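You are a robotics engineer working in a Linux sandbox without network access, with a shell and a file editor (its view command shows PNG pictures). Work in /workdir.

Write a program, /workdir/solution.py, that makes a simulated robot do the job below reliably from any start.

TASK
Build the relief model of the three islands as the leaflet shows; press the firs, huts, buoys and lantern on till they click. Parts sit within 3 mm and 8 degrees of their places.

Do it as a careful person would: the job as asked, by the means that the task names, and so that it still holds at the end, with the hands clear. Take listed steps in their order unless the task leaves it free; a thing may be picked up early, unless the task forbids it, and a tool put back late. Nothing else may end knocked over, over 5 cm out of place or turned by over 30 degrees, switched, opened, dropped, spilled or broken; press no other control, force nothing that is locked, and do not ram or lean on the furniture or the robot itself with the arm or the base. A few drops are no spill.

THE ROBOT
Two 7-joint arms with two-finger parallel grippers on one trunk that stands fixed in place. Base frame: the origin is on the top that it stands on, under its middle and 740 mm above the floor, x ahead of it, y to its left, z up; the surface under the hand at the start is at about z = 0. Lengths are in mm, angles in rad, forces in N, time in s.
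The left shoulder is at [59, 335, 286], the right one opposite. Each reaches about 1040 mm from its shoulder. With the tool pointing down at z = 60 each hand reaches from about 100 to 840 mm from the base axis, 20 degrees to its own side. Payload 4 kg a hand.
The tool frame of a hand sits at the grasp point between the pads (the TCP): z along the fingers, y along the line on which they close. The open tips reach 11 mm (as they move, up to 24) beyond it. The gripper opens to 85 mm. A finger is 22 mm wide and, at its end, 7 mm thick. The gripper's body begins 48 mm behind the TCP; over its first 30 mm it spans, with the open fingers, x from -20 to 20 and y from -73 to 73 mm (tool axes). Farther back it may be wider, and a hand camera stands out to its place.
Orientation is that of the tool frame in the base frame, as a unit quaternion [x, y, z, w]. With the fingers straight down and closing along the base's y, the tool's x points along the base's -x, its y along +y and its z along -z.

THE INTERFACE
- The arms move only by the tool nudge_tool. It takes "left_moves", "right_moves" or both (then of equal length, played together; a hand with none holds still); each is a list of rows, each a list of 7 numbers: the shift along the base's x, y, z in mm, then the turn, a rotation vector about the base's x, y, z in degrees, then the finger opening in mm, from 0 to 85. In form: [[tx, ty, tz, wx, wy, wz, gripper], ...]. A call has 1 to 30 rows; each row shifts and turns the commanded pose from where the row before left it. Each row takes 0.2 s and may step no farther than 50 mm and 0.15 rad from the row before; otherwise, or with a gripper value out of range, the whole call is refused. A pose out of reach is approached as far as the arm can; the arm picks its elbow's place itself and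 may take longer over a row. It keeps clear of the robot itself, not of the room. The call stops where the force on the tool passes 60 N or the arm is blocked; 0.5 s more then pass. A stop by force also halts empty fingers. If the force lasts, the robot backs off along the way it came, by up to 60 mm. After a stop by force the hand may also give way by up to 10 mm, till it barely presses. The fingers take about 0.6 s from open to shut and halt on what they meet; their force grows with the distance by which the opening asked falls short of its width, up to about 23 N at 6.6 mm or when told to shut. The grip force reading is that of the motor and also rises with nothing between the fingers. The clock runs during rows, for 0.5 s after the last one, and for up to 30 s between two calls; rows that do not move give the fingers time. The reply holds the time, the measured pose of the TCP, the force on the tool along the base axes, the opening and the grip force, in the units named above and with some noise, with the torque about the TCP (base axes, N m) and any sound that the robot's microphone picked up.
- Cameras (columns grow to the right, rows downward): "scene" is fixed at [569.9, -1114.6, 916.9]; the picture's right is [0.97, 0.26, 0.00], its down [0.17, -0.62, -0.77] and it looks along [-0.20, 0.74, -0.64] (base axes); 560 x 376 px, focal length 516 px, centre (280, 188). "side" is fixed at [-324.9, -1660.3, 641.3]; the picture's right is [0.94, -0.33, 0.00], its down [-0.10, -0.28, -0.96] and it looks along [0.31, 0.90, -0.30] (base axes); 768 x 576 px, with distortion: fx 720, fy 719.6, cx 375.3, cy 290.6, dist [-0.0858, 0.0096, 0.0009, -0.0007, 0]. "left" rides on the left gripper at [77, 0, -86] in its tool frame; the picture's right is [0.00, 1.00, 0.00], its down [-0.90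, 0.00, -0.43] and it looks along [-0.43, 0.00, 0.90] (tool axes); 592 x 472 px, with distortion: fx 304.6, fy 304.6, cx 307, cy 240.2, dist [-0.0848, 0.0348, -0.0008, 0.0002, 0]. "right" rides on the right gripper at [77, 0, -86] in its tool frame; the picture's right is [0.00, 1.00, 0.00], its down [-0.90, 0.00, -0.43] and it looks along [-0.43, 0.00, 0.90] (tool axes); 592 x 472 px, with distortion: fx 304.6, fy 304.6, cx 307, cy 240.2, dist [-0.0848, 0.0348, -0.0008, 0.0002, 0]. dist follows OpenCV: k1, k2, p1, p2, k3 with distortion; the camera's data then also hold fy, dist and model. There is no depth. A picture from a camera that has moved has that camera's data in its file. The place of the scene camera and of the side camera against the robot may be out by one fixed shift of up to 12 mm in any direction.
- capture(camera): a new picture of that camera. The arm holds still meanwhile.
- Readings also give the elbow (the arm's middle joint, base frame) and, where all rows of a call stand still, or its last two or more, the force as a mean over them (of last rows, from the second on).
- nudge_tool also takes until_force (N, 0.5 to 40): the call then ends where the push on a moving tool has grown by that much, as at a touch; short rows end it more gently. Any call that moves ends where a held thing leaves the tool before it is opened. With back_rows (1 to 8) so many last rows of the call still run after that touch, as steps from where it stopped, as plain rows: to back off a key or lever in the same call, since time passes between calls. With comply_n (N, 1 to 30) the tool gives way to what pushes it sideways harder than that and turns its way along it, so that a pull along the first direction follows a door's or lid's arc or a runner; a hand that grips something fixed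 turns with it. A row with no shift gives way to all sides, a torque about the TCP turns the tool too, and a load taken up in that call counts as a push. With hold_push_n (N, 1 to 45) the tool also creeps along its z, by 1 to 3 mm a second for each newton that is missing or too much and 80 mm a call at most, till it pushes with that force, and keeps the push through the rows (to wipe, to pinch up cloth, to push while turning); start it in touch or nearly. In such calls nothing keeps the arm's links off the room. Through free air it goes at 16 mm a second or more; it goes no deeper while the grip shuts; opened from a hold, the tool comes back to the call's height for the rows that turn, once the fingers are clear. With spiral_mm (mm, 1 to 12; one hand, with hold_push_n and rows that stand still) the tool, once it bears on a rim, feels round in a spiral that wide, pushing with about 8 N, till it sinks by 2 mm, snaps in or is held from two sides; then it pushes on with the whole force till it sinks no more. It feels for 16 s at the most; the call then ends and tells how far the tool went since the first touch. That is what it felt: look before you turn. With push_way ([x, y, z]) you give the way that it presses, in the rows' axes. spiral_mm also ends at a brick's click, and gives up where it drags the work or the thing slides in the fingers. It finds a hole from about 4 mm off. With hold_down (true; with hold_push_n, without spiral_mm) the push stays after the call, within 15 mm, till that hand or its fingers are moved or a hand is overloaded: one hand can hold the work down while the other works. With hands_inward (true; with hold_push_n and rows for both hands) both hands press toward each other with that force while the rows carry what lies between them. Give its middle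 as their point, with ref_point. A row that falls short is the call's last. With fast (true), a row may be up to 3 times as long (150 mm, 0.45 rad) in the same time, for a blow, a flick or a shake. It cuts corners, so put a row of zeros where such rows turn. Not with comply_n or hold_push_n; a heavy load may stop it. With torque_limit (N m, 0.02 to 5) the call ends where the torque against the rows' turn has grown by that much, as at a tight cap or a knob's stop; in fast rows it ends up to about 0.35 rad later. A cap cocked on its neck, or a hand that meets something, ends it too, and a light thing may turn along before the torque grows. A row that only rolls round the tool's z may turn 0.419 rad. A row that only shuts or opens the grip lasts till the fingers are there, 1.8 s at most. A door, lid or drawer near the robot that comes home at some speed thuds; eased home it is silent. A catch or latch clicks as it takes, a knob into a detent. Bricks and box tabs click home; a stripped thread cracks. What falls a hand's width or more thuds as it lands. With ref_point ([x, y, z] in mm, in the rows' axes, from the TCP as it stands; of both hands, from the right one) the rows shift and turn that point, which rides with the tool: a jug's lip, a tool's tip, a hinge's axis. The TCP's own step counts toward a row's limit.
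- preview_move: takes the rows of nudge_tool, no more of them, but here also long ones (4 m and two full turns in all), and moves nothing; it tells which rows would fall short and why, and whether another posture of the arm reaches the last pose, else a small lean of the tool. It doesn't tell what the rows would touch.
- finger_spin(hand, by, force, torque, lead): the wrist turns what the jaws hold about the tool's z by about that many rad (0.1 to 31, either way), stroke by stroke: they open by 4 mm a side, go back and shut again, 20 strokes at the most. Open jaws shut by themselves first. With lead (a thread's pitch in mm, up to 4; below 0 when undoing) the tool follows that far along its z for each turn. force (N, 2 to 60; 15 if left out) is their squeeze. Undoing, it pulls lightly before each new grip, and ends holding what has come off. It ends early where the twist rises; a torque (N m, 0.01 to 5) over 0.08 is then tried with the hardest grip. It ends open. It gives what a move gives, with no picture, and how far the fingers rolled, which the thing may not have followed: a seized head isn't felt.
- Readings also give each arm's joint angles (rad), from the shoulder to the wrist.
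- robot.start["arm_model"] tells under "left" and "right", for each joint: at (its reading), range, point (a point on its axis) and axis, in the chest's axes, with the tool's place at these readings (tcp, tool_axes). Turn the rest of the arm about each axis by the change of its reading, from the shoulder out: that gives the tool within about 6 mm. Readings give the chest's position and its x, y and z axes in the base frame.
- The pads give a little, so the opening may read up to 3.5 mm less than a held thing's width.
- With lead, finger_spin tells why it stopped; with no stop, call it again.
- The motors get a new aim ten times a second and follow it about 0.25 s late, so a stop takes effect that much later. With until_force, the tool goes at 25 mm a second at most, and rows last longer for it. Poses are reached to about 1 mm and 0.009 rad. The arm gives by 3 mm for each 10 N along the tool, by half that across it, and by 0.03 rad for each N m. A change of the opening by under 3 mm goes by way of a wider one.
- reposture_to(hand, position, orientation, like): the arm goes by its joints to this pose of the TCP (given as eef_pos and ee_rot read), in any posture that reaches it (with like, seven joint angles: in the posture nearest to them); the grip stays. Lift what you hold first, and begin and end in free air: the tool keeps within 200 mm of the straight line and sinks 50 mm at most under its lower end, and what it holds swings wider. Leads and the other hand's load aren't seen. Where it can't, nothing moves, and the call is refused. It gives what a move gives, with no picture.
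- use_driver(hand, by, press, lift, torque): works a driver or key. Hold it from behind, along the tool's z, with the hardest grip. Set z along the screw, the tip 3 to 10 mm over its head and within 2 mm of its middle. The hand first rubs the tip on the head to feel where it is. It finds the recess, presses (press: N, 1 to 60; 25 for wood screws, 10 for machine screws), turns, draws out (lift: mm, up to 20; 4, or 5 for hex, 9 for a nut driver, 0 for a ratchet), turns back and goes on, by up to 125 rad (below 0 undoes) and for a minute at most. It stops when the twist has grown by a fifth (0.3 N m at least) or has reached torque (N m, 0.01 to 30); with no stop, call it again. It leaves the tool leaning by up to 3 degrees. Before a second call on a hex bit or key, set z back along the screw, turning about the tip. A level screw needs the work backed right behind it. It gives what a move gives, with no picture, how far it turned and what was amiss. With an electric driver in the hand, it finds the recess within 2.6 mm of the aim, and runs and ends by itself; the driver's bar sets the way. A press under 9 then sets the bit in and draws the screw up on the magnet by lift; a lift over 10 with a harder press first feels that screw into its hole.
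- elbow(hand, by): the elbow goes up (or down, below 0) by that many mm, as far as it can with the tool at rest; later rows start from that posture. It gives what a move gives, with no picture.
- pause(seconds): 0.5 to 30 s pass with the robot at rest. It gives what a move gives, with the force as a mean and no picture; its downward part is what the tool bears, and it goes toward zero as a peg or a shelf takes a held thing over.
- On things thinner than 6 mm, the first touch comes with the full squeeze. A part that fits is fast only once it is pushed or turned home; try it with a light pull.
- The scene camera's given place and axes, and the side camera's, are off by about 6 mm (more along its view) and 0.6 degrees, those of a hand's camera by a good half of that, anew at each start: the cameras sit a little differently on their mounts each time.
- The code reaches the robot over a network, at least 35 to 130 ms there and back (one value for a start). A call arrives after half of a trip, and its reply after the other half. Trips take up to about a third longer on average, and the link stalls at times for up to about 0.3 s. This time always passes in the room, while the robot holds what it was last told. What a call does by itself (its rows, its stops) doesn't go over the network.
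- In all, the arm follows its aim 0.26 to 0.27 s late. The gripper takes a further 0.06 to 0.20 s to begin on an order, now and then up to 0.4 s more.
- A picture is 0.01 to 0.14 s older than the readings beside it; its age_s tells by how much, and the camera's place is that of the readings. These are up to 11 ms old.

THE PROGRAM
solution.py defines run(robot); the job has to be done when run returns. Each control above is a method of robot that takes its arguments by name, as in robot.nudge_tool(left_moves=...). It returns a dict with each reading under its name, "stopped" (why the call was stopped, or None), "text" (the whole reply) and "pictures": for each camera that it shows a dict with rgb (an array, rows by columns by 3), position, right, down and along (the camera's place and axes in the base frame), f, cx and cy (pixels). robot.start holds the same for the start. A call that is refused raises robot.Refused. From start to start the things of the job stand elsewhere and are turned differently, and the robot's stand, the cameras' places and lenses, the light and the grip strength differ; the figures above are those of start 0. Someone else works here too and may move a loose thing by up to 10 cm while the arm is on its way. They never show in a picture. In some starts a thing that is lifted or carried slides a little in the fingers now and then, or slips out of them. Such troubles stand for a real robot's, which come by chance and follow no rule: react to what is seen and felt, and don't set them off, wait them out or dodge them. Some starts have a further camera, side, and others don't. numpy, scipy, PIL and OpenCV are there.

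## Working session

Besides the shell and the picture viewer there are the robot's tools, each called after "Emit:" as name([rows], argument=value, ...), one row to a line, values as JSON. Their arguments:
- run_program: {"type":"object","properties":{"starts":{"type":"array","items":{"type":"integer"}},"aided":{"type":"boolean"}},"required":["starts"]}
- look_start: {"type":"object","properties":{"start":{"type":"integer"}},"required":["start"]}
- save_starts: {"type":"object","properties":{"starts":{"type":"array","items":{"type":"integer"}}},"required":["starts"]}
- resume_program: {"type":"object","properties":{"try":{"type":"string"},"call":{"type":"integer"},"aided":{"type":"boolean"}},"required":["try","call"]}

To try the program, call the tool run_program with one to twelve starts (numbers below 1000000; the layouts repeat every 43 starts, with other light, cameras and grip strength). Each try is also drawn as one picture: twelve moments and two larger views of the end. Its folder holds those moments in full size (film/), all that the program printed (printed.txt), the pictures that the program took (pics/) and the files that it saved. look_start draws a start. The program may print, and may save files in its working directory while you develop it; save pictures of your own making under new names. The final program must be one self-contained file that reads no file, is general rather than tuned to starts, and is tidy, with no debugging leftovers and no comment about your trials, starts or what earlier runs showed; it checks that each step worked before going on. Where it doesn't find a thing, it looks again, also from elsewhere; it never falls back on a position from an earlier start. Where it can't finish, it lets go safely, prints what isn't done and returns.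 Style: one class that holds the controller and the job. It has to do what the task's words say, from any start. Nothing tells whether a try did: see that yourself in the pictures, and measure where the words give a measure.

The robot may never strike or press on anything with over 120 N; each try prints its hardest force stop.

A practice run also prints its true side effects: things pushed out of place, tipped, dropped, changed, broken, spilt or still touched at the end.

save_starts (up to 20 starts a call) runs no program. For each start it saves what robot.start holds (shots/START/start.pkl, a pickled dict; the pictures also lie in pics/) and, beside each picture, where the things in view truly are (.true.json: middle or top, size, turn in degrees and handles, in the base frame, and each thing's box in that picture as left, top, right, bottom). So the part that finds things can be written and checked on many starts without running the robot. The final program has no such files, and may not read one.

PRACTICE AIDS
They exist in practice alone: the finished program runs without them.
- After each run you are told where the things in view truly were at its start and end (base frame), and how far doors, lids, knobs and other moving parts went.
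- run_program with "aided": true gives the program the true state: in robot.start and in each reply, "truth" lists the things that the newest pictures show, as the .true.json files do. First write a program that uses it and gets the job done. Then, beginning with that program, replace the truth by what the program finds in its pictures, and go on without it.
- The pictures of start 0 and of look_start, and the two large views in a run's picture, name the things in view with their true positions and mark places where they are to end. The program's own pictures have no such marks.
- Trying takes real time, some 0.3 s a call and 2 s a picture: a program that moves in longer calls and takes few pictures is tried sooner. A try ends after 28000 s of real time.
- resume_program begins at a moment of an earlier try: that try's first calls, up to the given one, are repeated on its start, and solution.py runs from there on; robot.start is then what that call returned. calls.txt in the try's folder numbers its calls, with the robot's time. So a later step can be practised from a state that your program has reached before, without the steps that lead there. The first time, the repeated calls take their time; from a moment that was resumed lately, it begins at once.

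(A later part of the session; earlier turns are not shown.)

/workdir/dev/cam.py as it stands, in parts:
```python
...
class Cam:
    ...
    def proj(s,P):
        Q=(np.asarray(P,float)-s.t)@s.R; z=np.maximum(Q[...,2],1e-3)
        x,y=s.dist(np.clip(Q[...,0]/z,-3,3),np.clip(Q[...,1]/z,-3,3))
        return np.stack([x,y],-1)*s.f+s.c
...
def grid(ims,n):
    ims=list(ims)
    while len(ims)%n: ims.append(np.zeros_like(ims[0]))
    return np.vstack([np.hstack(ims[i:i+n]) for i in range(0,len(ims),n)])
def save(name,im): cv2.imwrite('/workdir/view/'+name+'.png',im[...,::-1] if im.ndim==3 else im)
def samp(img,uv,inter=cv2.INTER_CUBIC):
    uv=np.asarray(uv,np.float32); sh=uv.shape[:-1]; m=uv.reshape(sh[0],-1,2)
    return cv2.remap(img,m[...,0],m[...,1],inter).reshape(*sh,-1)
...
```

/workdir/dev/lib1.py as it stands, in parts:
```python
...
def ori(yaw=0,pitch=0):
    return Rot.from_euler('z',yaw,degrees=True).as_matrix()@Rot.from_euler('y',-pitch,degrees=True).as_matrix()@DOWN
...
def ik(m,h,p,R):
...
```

View /workdir/view/a.png

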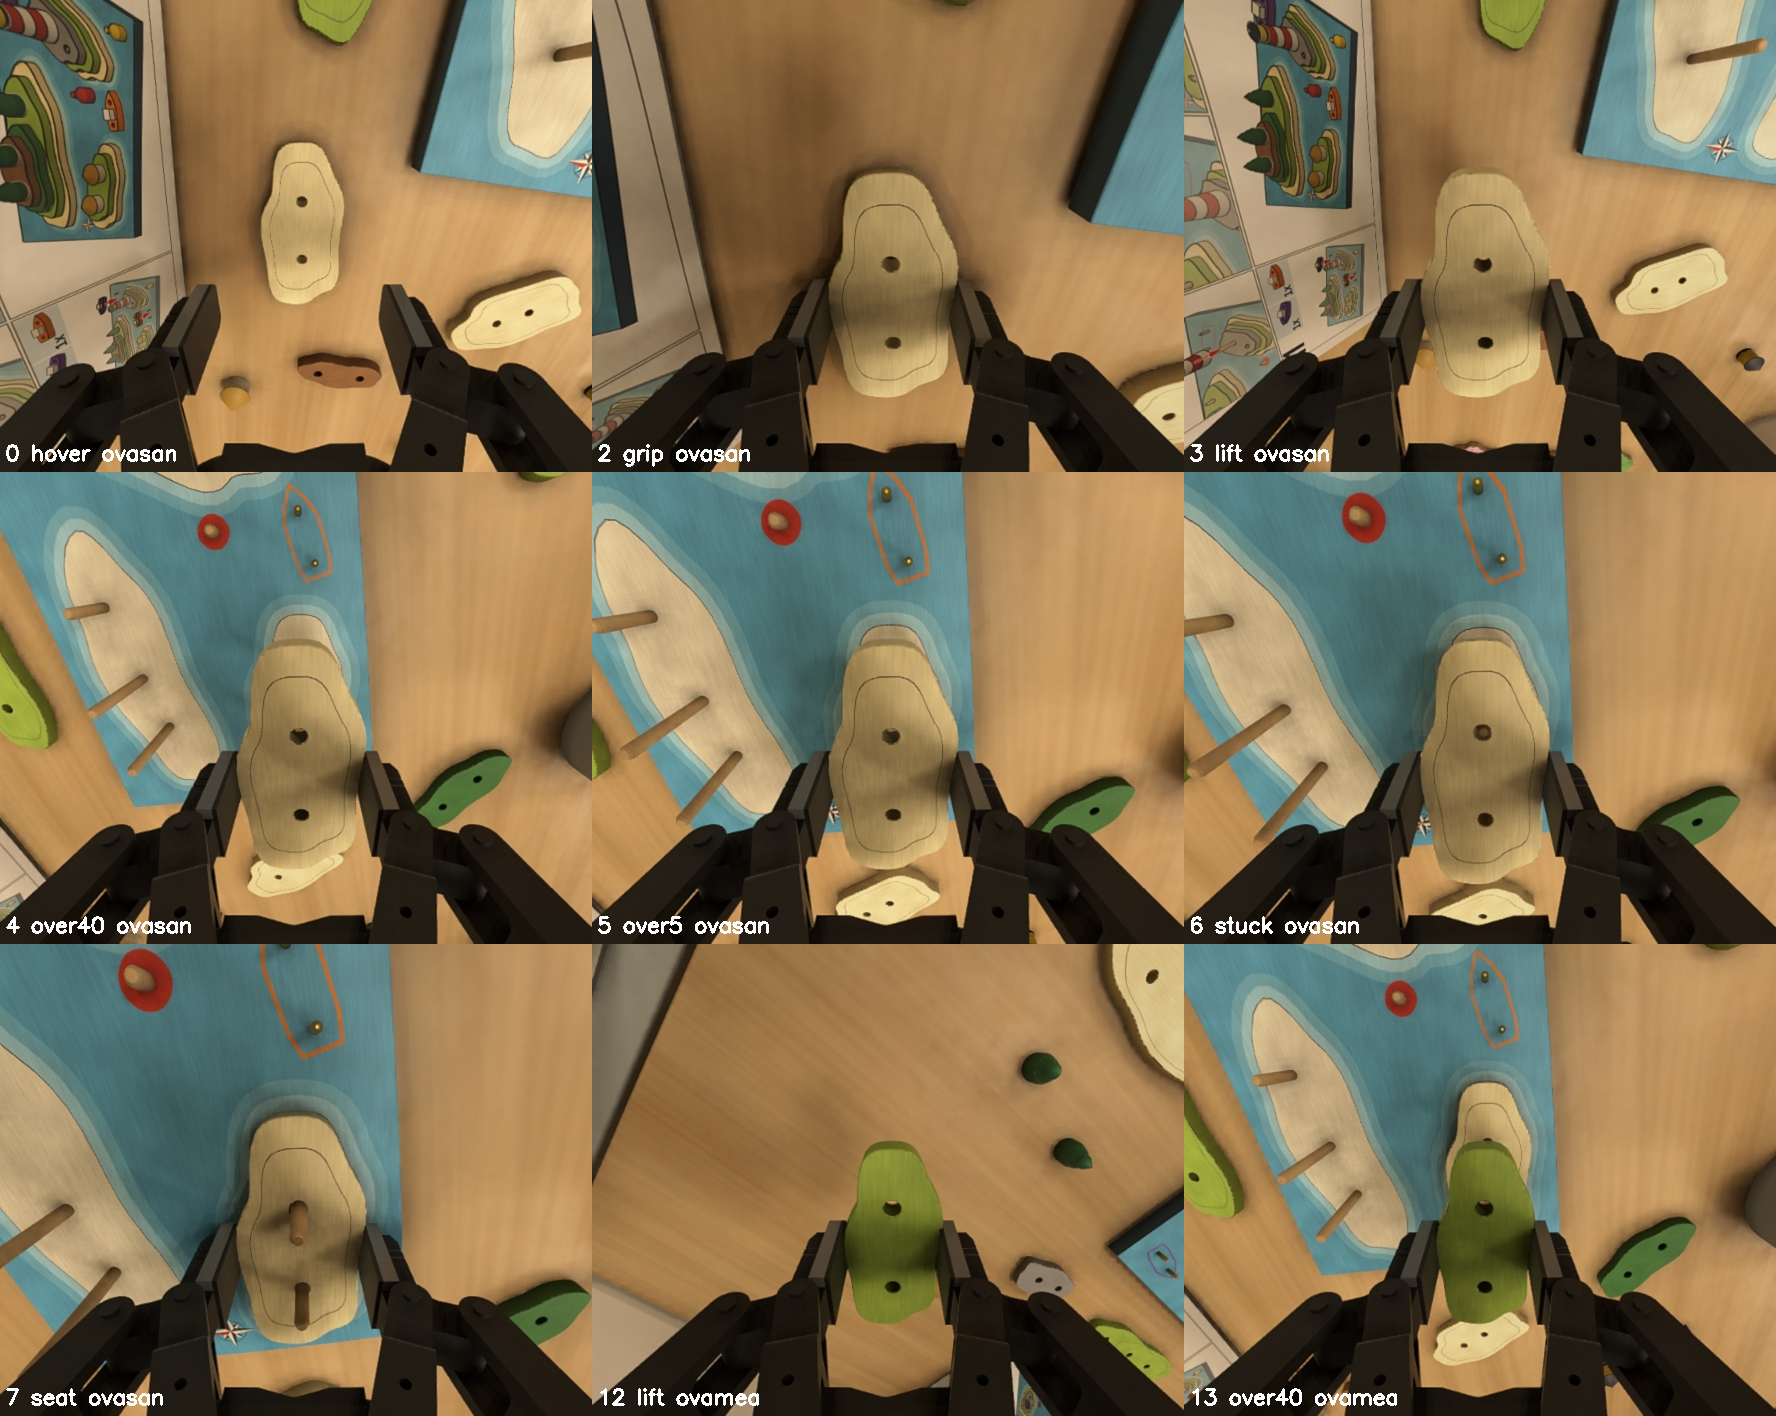

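View /workdir/view/b.png

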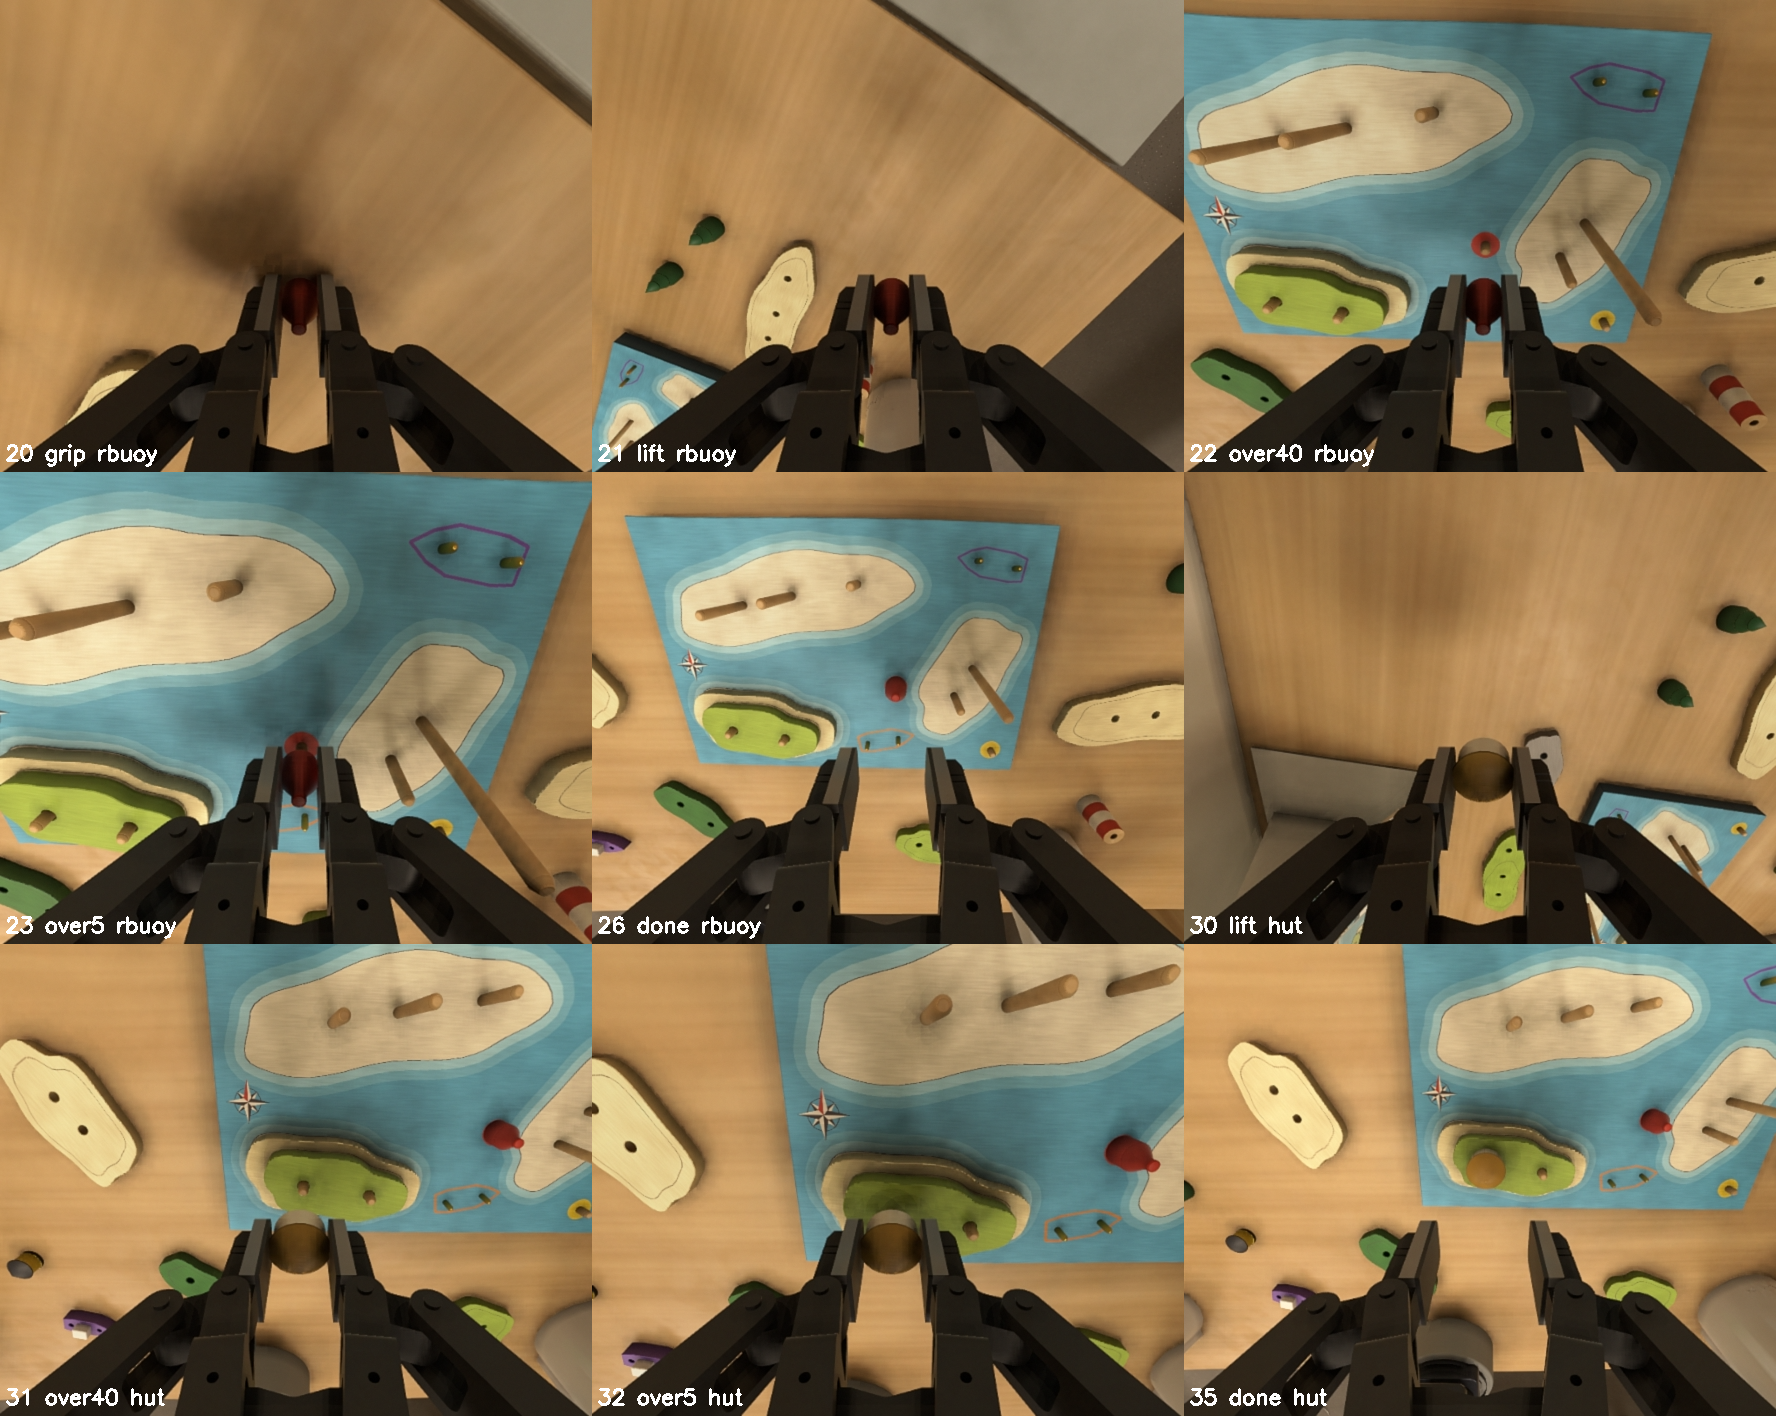

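```bash
cd /workdir; cat > /tmp/a.py <<'E'
import sys; sys.path.insert(0,'/workdir/dev')
from cam import *
S=pickle.load(open('/workdir/runs/008_start0/shots.pkl','rb'))
for s in S[::2]:
    im=s['pic']['rgb'].astype(float); F=np.log(im+6); a=F[...,0]-F[...,1]; b=F[...,2]-F[...,1]
    m=(abs(a-.28)<.06)&(abs(b+.47)<.1)&(im[...,0]>80)
    print(s['tag'].ljust(15),m.mean().round(2),np.median(im[m],0),np.percentile(im[m][:,0],90), im[455:470,270:330].mean((0,1)), im.mean((0,1)))
o=np.load('dev/ortho.npy'); print(o.shape,o.dtype)
O=pickle.load(open('dev/outl.pkl','rb')); 
for k,v in O.items(): print(k,len(v),np.round(v,1).ravel().tolist())
print(np.load('dev/pegs.npy'))
save('a',np.clip(o,0,255).astype(np.uint8))
E
python3 /tmp/a.py; grep -n "stopped\|block" runs/007_start0/printed.txt | cut -c1-300 | head -5; head -c 1500 runs/008_start0/calls.txt
```

```text
hover ovasan    0.39 [181. 138.  85.] 212.0 [33.11  27.847 19.518] [138.325 116.629  81.641]
grip ovasan     0.48 [152. 115.  70.] 192.0 [28.263 22.181 13.746] [116.053  93.506  62.664]
over40 ovasan   0.37 [192. 147.  92.] 204.0 [29.998 23.434 14.86 ] [133.675 119.531  87.393]
stuck ovasan    0.33 [191. 146.  93.] 202.0 [30.052 22.899 14.938] [127.653 116.375  87.703]
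done ovasan     0.42 [189. 143.  89.] 200.0 [29.039 23.23  14.964] [135.745 119.306  85.3  ]
down ovamea     0.75 [178. 134.  80.] 194.0 [32.393 24.91  14.556] [143.171 109.415  64.814]
lift ovamea     0.62 [166. 125.  75.] 180.0 [25.838 20.452 12.299] [130.826 103.651  64.348]
over5 ovamea    0.35 [194. 148.  94.] 206.0 [28.909 22.126 14.796] [128.435 117.907  87.203]
seat ovamea     0.32 [210. 161. 102.] 223.0 [30.248 24.209 16.462] [132.668 124.539  94.756]
hover rbuoy     0.65 [175. 133.  82.] 188.0 [29.167 23.03  15.347] [139.487 108.904  70.833]
grip rbuoy      0.75 [168. 128.  79.] 186.0 [22.47  16.883 10.492] [136.771 103.854  65.067]
over40 rbuoy    0.25 [140. 103.  61.] 192.0 [22.616 19.172 13.331] [110.823 106.879  83.847]
touch rbuoy     0.1 [140. 103.  61.] 195.0 [23.493 20.116 14.033] [108.208 111.267  91.761]
done rbuoy      0.42 [172. 129.  78.] 211.0 [33.586 28.482 20.633] [135.621 120.789  88.748]
down hut        0.76 [169. 127.  76.] 187.0 [27.628 19.888 10.798] [134.544 100.574  61.374]
lift hut        0.61 [172. 130.  80.] 189.0 [25.977 19.26  11.577] [132.6   103.778  66.728]
over5 hut       0.32 [195. 148.  92.] 207.0 [29.546 25.    17.651] [129.997 116.431  86.191]
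seat hut        0.3 [205. 155.  96.] 219.0 [31.151 26.587 18.909] [133.469 120.159  89.665]
(1050, 1500, 3) uint8
lonsan 29 [-68.6, -7.6, -67.6, -11.7, -64.0, -15.5, -49.3, -23.0, -40.5, -25.5, -25.6, -26.9, 8.4, -23.9, 48.2, -27.7, 58.3, -27.3, 64.0, -26.2, 95.1, -14.2, 100.1, -11.4, 102.2, -8.5, 102.5, -5.4, 100.3, -0.1, 96.4, 4.6, 87.7, 11.3, 79.3, 15.3, 54.9, 20.2, 37.8, 26.0, 26.8, 27.7, 9.9, 27.7, -1.7, 26.2, -22.5, 21.4, -47.1, 19.3, -55.2, 16.8, -58.2, 15.0, -60.2, 12.7, -67.9, -4.1]
lonmea 31 [-54.3, -7.1, -53.4, -9.7, -51.5, -11.9, -35.7, -20.1, -30.6, -19.8, -26.0, -21.6, -15.5, -22.1, 2.5, -20.7, 5.4, -19.7, 17.2, -19.6, 24.2, -21.2, 45.1, -23.7, 56.3, -22.2, 84.4, -11.3, 88.2, -9.0, 89.7, -4.7, 87.2, 0.3, 84.1, 4.1, 77.7, 9.1, 70.5, 12.7, 51.0, 16.6, 31.9, 22.6, 14.0, 23.2, 3.3, 22.1, -15.5, 17.9, -34.6, 16.0, -42.4, 14.0, -45.3, 12.0, -46.9, 10.0, -49.8, 2.3, -53.3, -2.7]
lonfor 28 [-45.3, -6.5, -44.4, -8.8, -40.2, -12.6, -33.9, -16.6, -28.9, -18.1, -21.6, -18.7, -3.6, -16.8, 17.9, -19.7, 26.7, -18.5, 34.8, -13.5, 42.8, -10.2, 45.9, -7.8, 46.8, -4.8, 45.7, -0.4, 43.9, 2.9, 39.1, 7.9, 33.6, 11.4, 21.9, 13.8, 12.2, 18.9, 1.4, 19.5, -8.2, 18.9, -17.8, 15.5, -24.0, 14.1, -27.6, 14.5, -34.0, 13.4, -38.2, 11.8, -40.3, 9.8, -44.6, -2.7]
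lonhil 22 [35.9, -3.8, 33.3, 2.2, 27.7, 7.1, 1.7, 15.3, -5.0, 14.9, -17.2, 11.5, -25.7, 10.9, -29.3, 9.7, -32.1, 7.7, -35.7, -3.1, -35.5, -6.4, -33.8, -8.5, -29.2, -11.7, -25.0, -13.8, -21.7, -14.4, -11.4, -14.0, -8.8, -12.9, 0.5, -13.1, 13.5, -15.4, 18.4, -14.4, 32.7, -7.3, 35.0, -5.9]
rousan 22 [-48.4, 3.3, -47.9, -5.6, -45.5, -12.8, -42.9, -15.5, -39.9, -17.2, -11.7, -27.4, 3.7, -27.8, 23.2, -23.8, 43.2, -22.2, 49.0, -19.9, 51.5, -15.9, 49.3, -6.3, 49.9, 6.1, 45.0, 17.2, 41.5, 21.8, 36.7, 24.3, 30.7, 25.7, -12.6, 27.9, -19.4, 27.2, -25.8, 24.2, -32.1, 14.8, -45.1, 8.8]
roumea 20 [-37.4, 3.7, -36.8, -6.2, -33.5, -12.2, -29.3, -15.2, -8.2, -22.8, 4.5, -23.1, 20.0, -19.8, 37.2, -18.2, 40.4, -16.2, 42.4, -13.3, 40.7, -4.0, 41.3, 4.4, 37.8, 13.2, 35.2, 17.5, 27.1, 21.5, -1.4, 23.0, -12.8, 23.4, -19.8, 20.0, -24.4, 12.7, -35.0, 7.2]
rouroc 20 [-27.3, 1.0, -25.8, -8.4, -24.2, -10.6, -8.7, -17.3, -2.6, -18.6, 3.3, -18.6, 19.3, -15.3, 28.2, -15.0, 33.1, -13.2, 34.3, -10.8, 33.0, -4.7, 33.6, 2.7, 32.6, 6.0, 29.3, 13.9, 24.3, 16.9, -3.0, 18.8, -10.0, 18.0, -13.7, 15.6, -17.0, 9.9, -25.5, 5.2]
ovasan 26 [-56.5, 6.7, -56.4, -0.0, -54.6, -4.7, -47.9, -12.3, -43.8, -20.5, -40.5, -22.8, -34.1, -24.6, -8.5, -23.7, 14.1, -26.0, 23.5, -25.0, 49.0, -13.1, 52.6, -10.0, 54.6, -5.2, 54.9, 3.2, 53.9, 7.6, 52.6, 10.5, 50.0, 13.1, 43.6, 15.9, 24.8, 18.1, 12.8, 24.3, 4.4, 26.0, -5.5, 25.6, -45.7, 22.1, -51.0, 19.5, -53.4, 17.0, -55.2, 13.4]
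ovamea 23 [-43.3, 7.8, -43.7, 1.1, -41.7, -3.8, -36.7, -9.1, -33.7, -16.2, -28.0, -18.8, -7.4, -18.1, 10.9, -19.8, 18.1, -19.4, 21.3, -18.3, 39.5, -10.0, 42.8, -6.6, 43.8, -3.2, 43.1, 6.0, 40.3, 9.5, 33.5, 12.2, 19.9, 13.9, 10.6, 18.6, 3.0, 20.0, -5.2, 19.5, -33.2, 17.1, -37.7, 15.8, -40.9, 13.4]
[[-72.502  41.12 ]
 [-37.027  47.338]
 [  8.297  55.26 ]
 [ 93.129  -2.226]
 [ 81.363 -24.355]
 [-86.976 -47.221]
 [-47.328 -52.83 ]
 [ 35.96  -17.923]
 [117.94  -74.035]
 [ 88.154  71.652]
 [113.914  68.029]
 [ 13.201 -68.887]
 [ 38.601 -63.537]]
31:jump 1.3s real 0.6 dq 1.63 r 97.0 at [ 541.2 -387.2   81. ] err [ 257.37 -704.8   -21.79] [553.37 673.07  -3.04] F [0.9, -0.1, -0.3] M [0.02, -0.01, 0.01] w 85.2 0.1 stopped (right hand): the arm was blocked; the commanded pose is now the measured one the right wrist leant on something, up to 15 
32:jump 2.3s real 1.1 dq 1.00 r 99.3 at [ 533.6 -381.8   77.4] err [ 207.68 -664.08   -0.3 ] [-26.09   1.61 -36.44] F [-0.6, -0.3, 0.1] M [0.02, 0.01, 0.01] w 85.2 0.0 stopped (right hand): the arm was blocked (hand on something outside); the commanded pose is now the measured one the right wrist le
34:jump 2.0s real 0.9 dq 1.69 r 101.3 at [ 542.3 -350.7   72.4] err [ 364.47 -655.3   -30.39] [445.7  675.67 -82.77] F [-0.5, 0.0, 0.0] M [0.01, 0.02, -0.02] w 85.2 0.0 stopped (right hand): the arm was blocked; the commanded pose is now the measured one the right wrist leant on something, up to 58 
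35:jump 1.4s real 0.6 dq 0.97 r 102.7 at [ 545.  -344.3   70.1] err [ 325.08 -613.58   -7.6 ] [-137.46   19.64  -44.93] F [-0.1, 0.0, -0.3] M [0.01, -0.01, -0.01] w 85.2 0.0 stopped (right hand): the arm was blocked; the commanded pose is now the measured one the right wrist leant on something, up t
37:jump 2.8s real 1.1 dq 2.18 r 105.5 at [ 532.1 -338.7   69.2] err [ 378.13 -561.2   -31.59] [618.81 496.32 520.7 ] F [0.5, -0.3, -0.1] M [-0.01, 0.04, -0.02] w 85.2 0.0 stopped (right hand): the arm was blocked (hand on something outside); the commanded pose is now the measured one the right wrist
1 4.4 s nudge_tool
2 15.0 s reposture_to
3 17.0 s nudge_tool
4 20.0 s nudge_tool
5 21.5 s nudge_tool
6 23.1 s nudge_tool
7 27.1 s nudge_tool
8 28.5 s nudge_tool
9 29.8 s nudge_tool
10 30.8 s nudge_tool
11 35.5 s reposture_to
12 35.6 s capture
13 36.6 s nudge_tool
14 38.3 s nudge_tool
15 38.4 s capture
16 40.0 s nudge_tool
17 40.1 s capture
18 41.4 s nudge_tool
19 41.5 s capture
20 44.6 s reposture_to
21 44.7 s capture
22 46.4 s nudge_tool
23 46.5 s capture
24 48.1 s nudge_tool
25 48.2 s capture
26 53.5 s nudge_tool
27 54.6 s nudge_tool
28 56.0 s nudge_tool
29 56.1 s capture
30 57.6 s nudge_tool
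31 58.8 s nudge_tool
32 59.0 s capture
33 60.0 s nudge_tool
34 64.4 s reposture_to
35 64.5 s capture
36 65.5 s nudge_tool
37 67.2 s nudge_tool
38 67.3 s capture
39 68.7 s nudge_tool
40 68.8 s capture
41 70.2 s nudge_tool
42 70.3 s capture
43 74.7 s reposture_to
44 74.8 s capture
45 76.5 s nudge_tool
46 76.5 s capture
47 77.9 s nudge_tool
48 78.0 s capture
49 84.0 s nudge_tool
50 84.9 s nudge_tool
51 86.3 s nudge_tool
52 86.4 s capture
53 88.3 s nudge_tool
54 89.5 s nudge_tool
55 89.6 s capture
56 90.9 s nudge_tool
57 99.4 s reposture_to
58 99.5 s capture
59 100.6 s nudge_tool
60 102.6 s nudge_tool
61 102.7 s capture
62 104.4 s nudge_tool
63 104.5 s capture
64 105.7 s nudge_tool
65 105.8 s capture
66 111.0 s reposture_to
67 111.1 s capture
68 112.7 s nudge_tool
69 112.8 s capture
70 114.3 s nudge_tool
71 115.8 s nudge_tool
72 115.9 s capture
73 117.3 s nudge_tool
74 118.7 s nudge_tool
7
```

View /workdir/view/a.png

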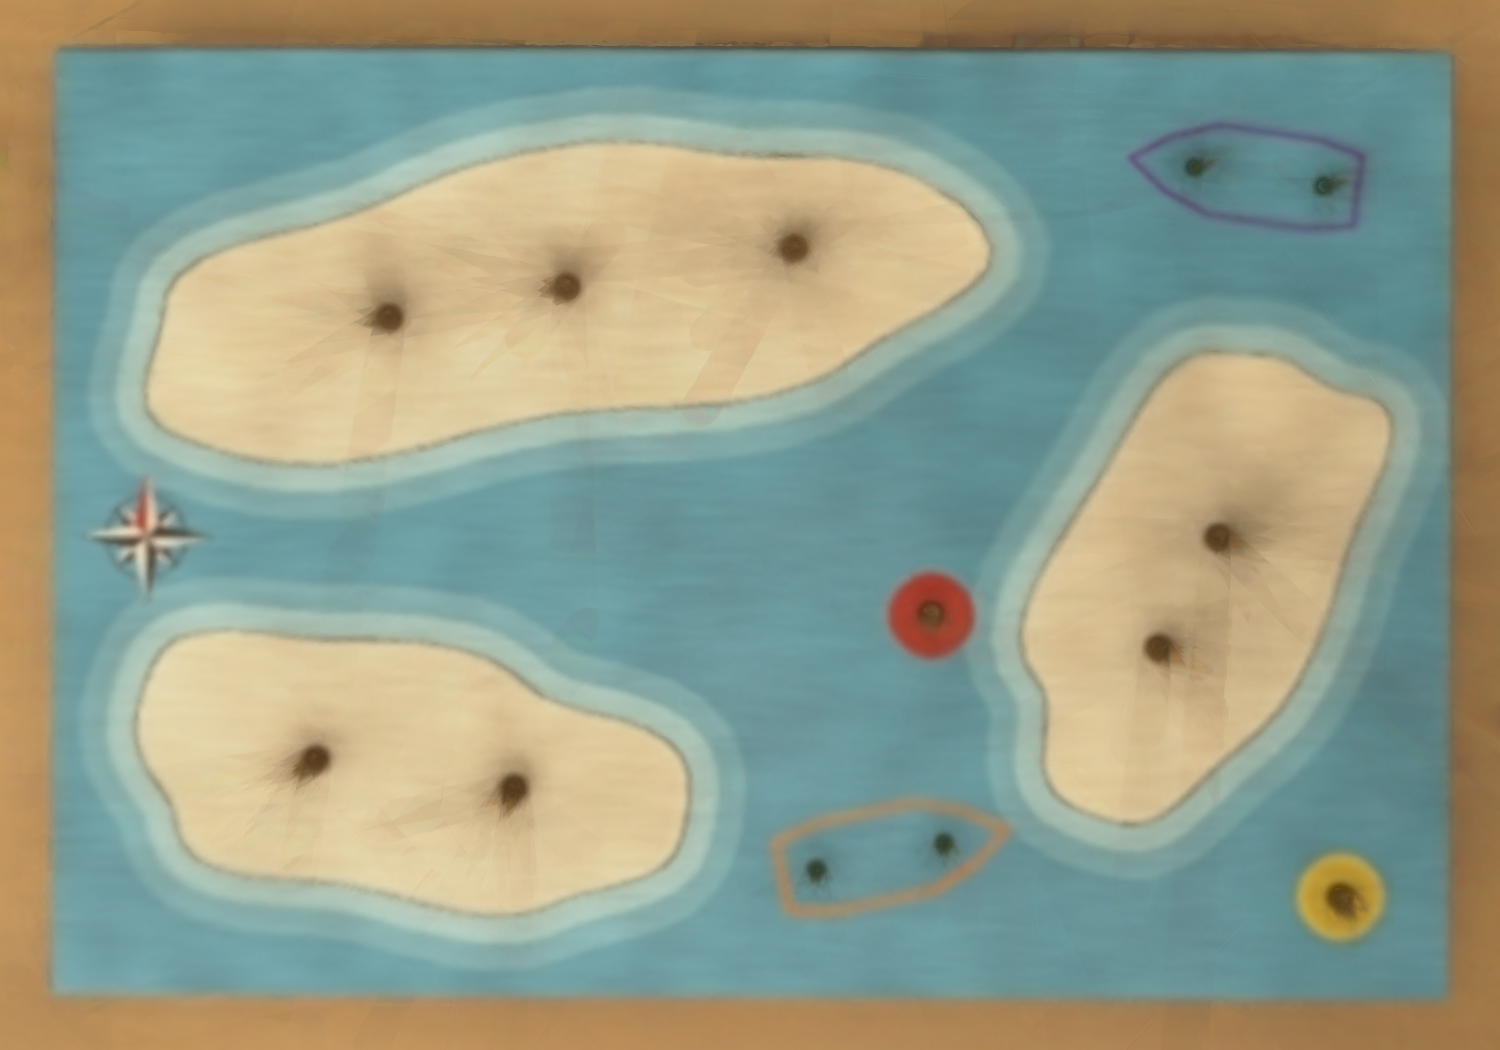

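```bash
cd /workdir; cat > /tmp/a.py <<'E'
import sys; sys.path.insert(0,'/workdir/dev')
from cam import *
import lib1
st=pickle.load(open('shots/0/start.pkl','rb'))
S=pickle.load(open('/workdir/runs/007_start0/shots.pkl','rb'))
m=st['arm_model']['right']
def goal(c,yaw,look,dist):
    pitch=look-25.6+8
    R=lib1.ori(yaw,pitch); al=R@np.array([-0.43,0,0.9]); dn=R@np.array([-0.9,0,-0.43])
    v=al-np.tan(np.radians(8))*dn; v/=np.linalg.norm(v)
    return lib1.ik(m,'right',np.array(c)-dist*v-R@np.array([77,0,-86.]),R)
q0=np.array(S[25]['read']['right_joint angles']); q1=np.array(S[26]['read']['right_joint angles']); g=goal([306,299,10],140,12,190)
print(q0,q1,g,(q1-q0)/(g-q0),sep='\n')
ims=[]
for s in (0,3,7,12,20,33):
    st=pickle.load(open('shots/%d/start.pkl'%s,'rb'))
    for cn in ('side','scene'):
        if cn not in st['pictures']: continue
        c=Cam(st['pictures'][cn]); h='right'
        P=np.array(st[h+'_eef_pos']);R=Rot.from_quat(st[h+'_ee_rot']).as_matrix()
        X,Z=np.meshgrid(np.arange(130,-90,-.6),np.arange(-330,40,.6))
        im=samp(c.rgb,c.proj(P+np.stack([X,0*X,Z],-1)@R.T)).copy()
        for x in (-45,0,45,105): cv2.line(im,(int((130-x)/.6),0),(int((130-x)/.6),700),(0,255,0),1)
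        for z in (0,-48,-78,-150): cv2.line(im,(0,int((z+330)/.6)),(400,int((z+330)/.6)),(0,255,0),1)
        ims.append(im)
save('a',grid(ims[:10],5))
E
python3 /tmp/a.py
```

```text
[-0.35  1.21 -0.15  0.81 -0.17  1.83 -0.43]
[-0.34  1.21 -0.15  0.81 -0.18  1.83 -0.45]
[ 1.29  1.16  0.04  0.56  0.05  1.47 -1.97]
[ 0.   -0.04  0.01  0.02 -0.   -0.    0.01]
```

View /workdir/view/a.png

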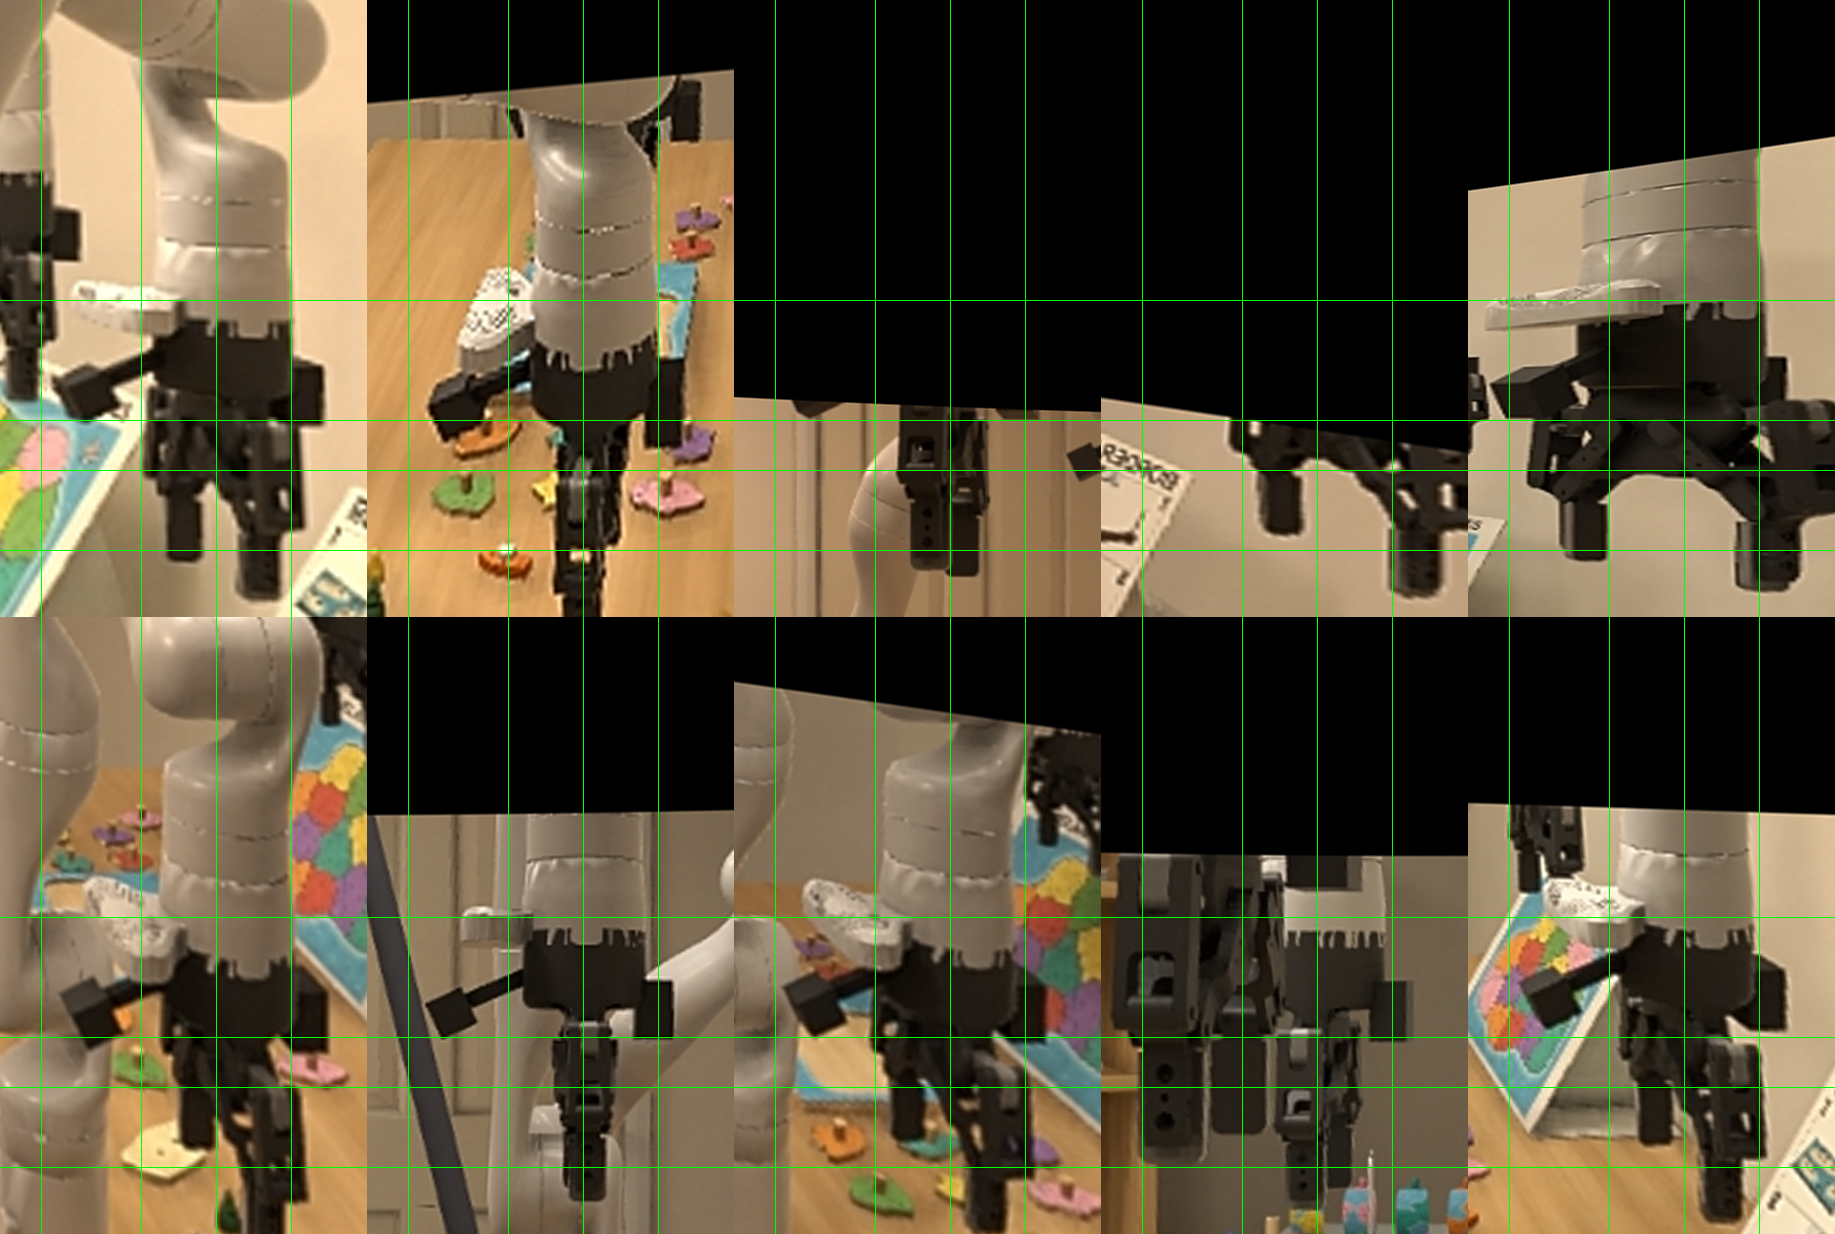

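```bash
cd /workdir; cat > /tmp/a.py <<'E'
import sys; sys.path.insert(0,'/workdir/dev')
from cam import *
L=[]
for s in range(43):
    st=pickle.load(open('shots/%d/start.pkl'%s,'rb'))
    for h in('left','right'):
        c=Cam(st['pictures'][h]); P=np.array(st[h+'_eef_pos']);R=Rot.from_quat(st[h+'_ee_rot']).as_matrix()
        L.append(np.r_[R.T@(c.t-P),(R.T@c.R)[:,2],c.f[0],c.c,c.rgb.shape[:2],st['arm_model'][h]['point'][1],P,st['chest position']])
L=np.array(L); print(L.min(0));print(L.max(0))
print(st['arm_model']['right']); print(st['arm_model']['left']); print(st.keys())
E
python3 /tmp/a.py
```

```text
[  76.      -0.9    -87.4     -0.432   -0.002    0.902  304.6    307.     240.2    472.     592.      54.6   -335.4      0.      61.8   -805.4
  281.9     -0.2     -0.3    285.3  ]
[ 77.9     0.9   -86.2    -0.429   0.003   0.903 304.6   307.    240.2   472.    592.     65.4   335.4     0.    543.2   630.6   390.4     0.3
   0.3   286.   ]
{'at': [-0.59917, 0.6072, -1.37567, 1.42698, 0.59428, 1.57795, 2.41047], 'range': [[-3.05433, 3.05433], [-2.19911, 2.19911], [-3.05433, 3.05433], [0.03491, 2.53073], [-3.05433, 3.05433], [-2.04204, 2.04204], [-3.05433, 3.05433]], 'point': [[60.0, -330.0, -128.3], [57.0, -334.4, 0.0], [152.5, -407.4, 172.8], [248.1, -471.2, 349.1], [399.9, -328.3, 354.4], [478.7, -257.5, 355.3], [478.7, -257.3, 187.8]], 'axis': [[0.0, 0.0, 1.0], [0.564, 0.8258, 0.0], [-0.4712, 0.3218, -0.8212], [-0.5559, 0.6145, 0.5598], [-0.7452, -0.6668, -0.0082], [-0.6668, 0.7452, -0.0002], [-0.0008, -0.0005, 1.0]], 'slides': [False, False, False, False, False, False, False], 'tcp': [478.8, -257.3, 45.8], 'tool_axes': [[-1.0, 0.0011, -0.0008], [0.0011, 1.0, 0.0005], [0.0008, 0.0005, -1.0]]}
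{'at': [-0.08011, 0.1768, -0.50615, 1.53659, 0.08622, 1.45037, 2.71224], 'range': [[-3.05433, 3.05433], [-2.19911, 2.19911], [-3.05433, 3.05433], [0.03491, 2.53073], [-3.05433, 3.05433], [-2.04204, 2.04204], [-3.05433, 3.05433]], 'point': [[60.0, 330.0, -128.3], [59.6, 335.4, 0.0], [95.9, 344.7, 207.1], [130.2, 341.8, 414.8], [315.7, 249.8, 390.3], [411.3, 205.8, 377.6], [411.2, 205.7, 210.1]], 'axis': [[0.0, 0.0, -1.0], [-0.08, 0.9968, 0.0], [0.1753, 0.0141, 0.9844], [0.4058, 0.91, -0.0853], [0.9025, -0.4137, -0.12], [0.4167, 0.909, 0.0001], [0.0001, 0.0001, -1.0]], 'slides': [False, False, False, False, False, False, False], 'tcp': [411.2, 205.7, 68.1], 'tool_axes': [[-1.0, 0.0005, -0.0001], [0.0005, 1.0, 0.0001], [0.0001, 0.0001, -1.0]]}
dict_keys(['stopped', 'text', 'clock', 'left_eef_pos', 'left_ee_rot', 'left_ft_force', 'left_moment', 'left_width', 'left_grip_force', 'left_joint angles', 'left_elbow', 'right_eef_pos', 'right_ee_rot', 'right_ft_force', 'right_moment', 'right_width', 'right_grip_force', 'right_joint angles', 'right_elbow', 'chest position', 'chest axes', 'pictures', 'arm_model'])
```

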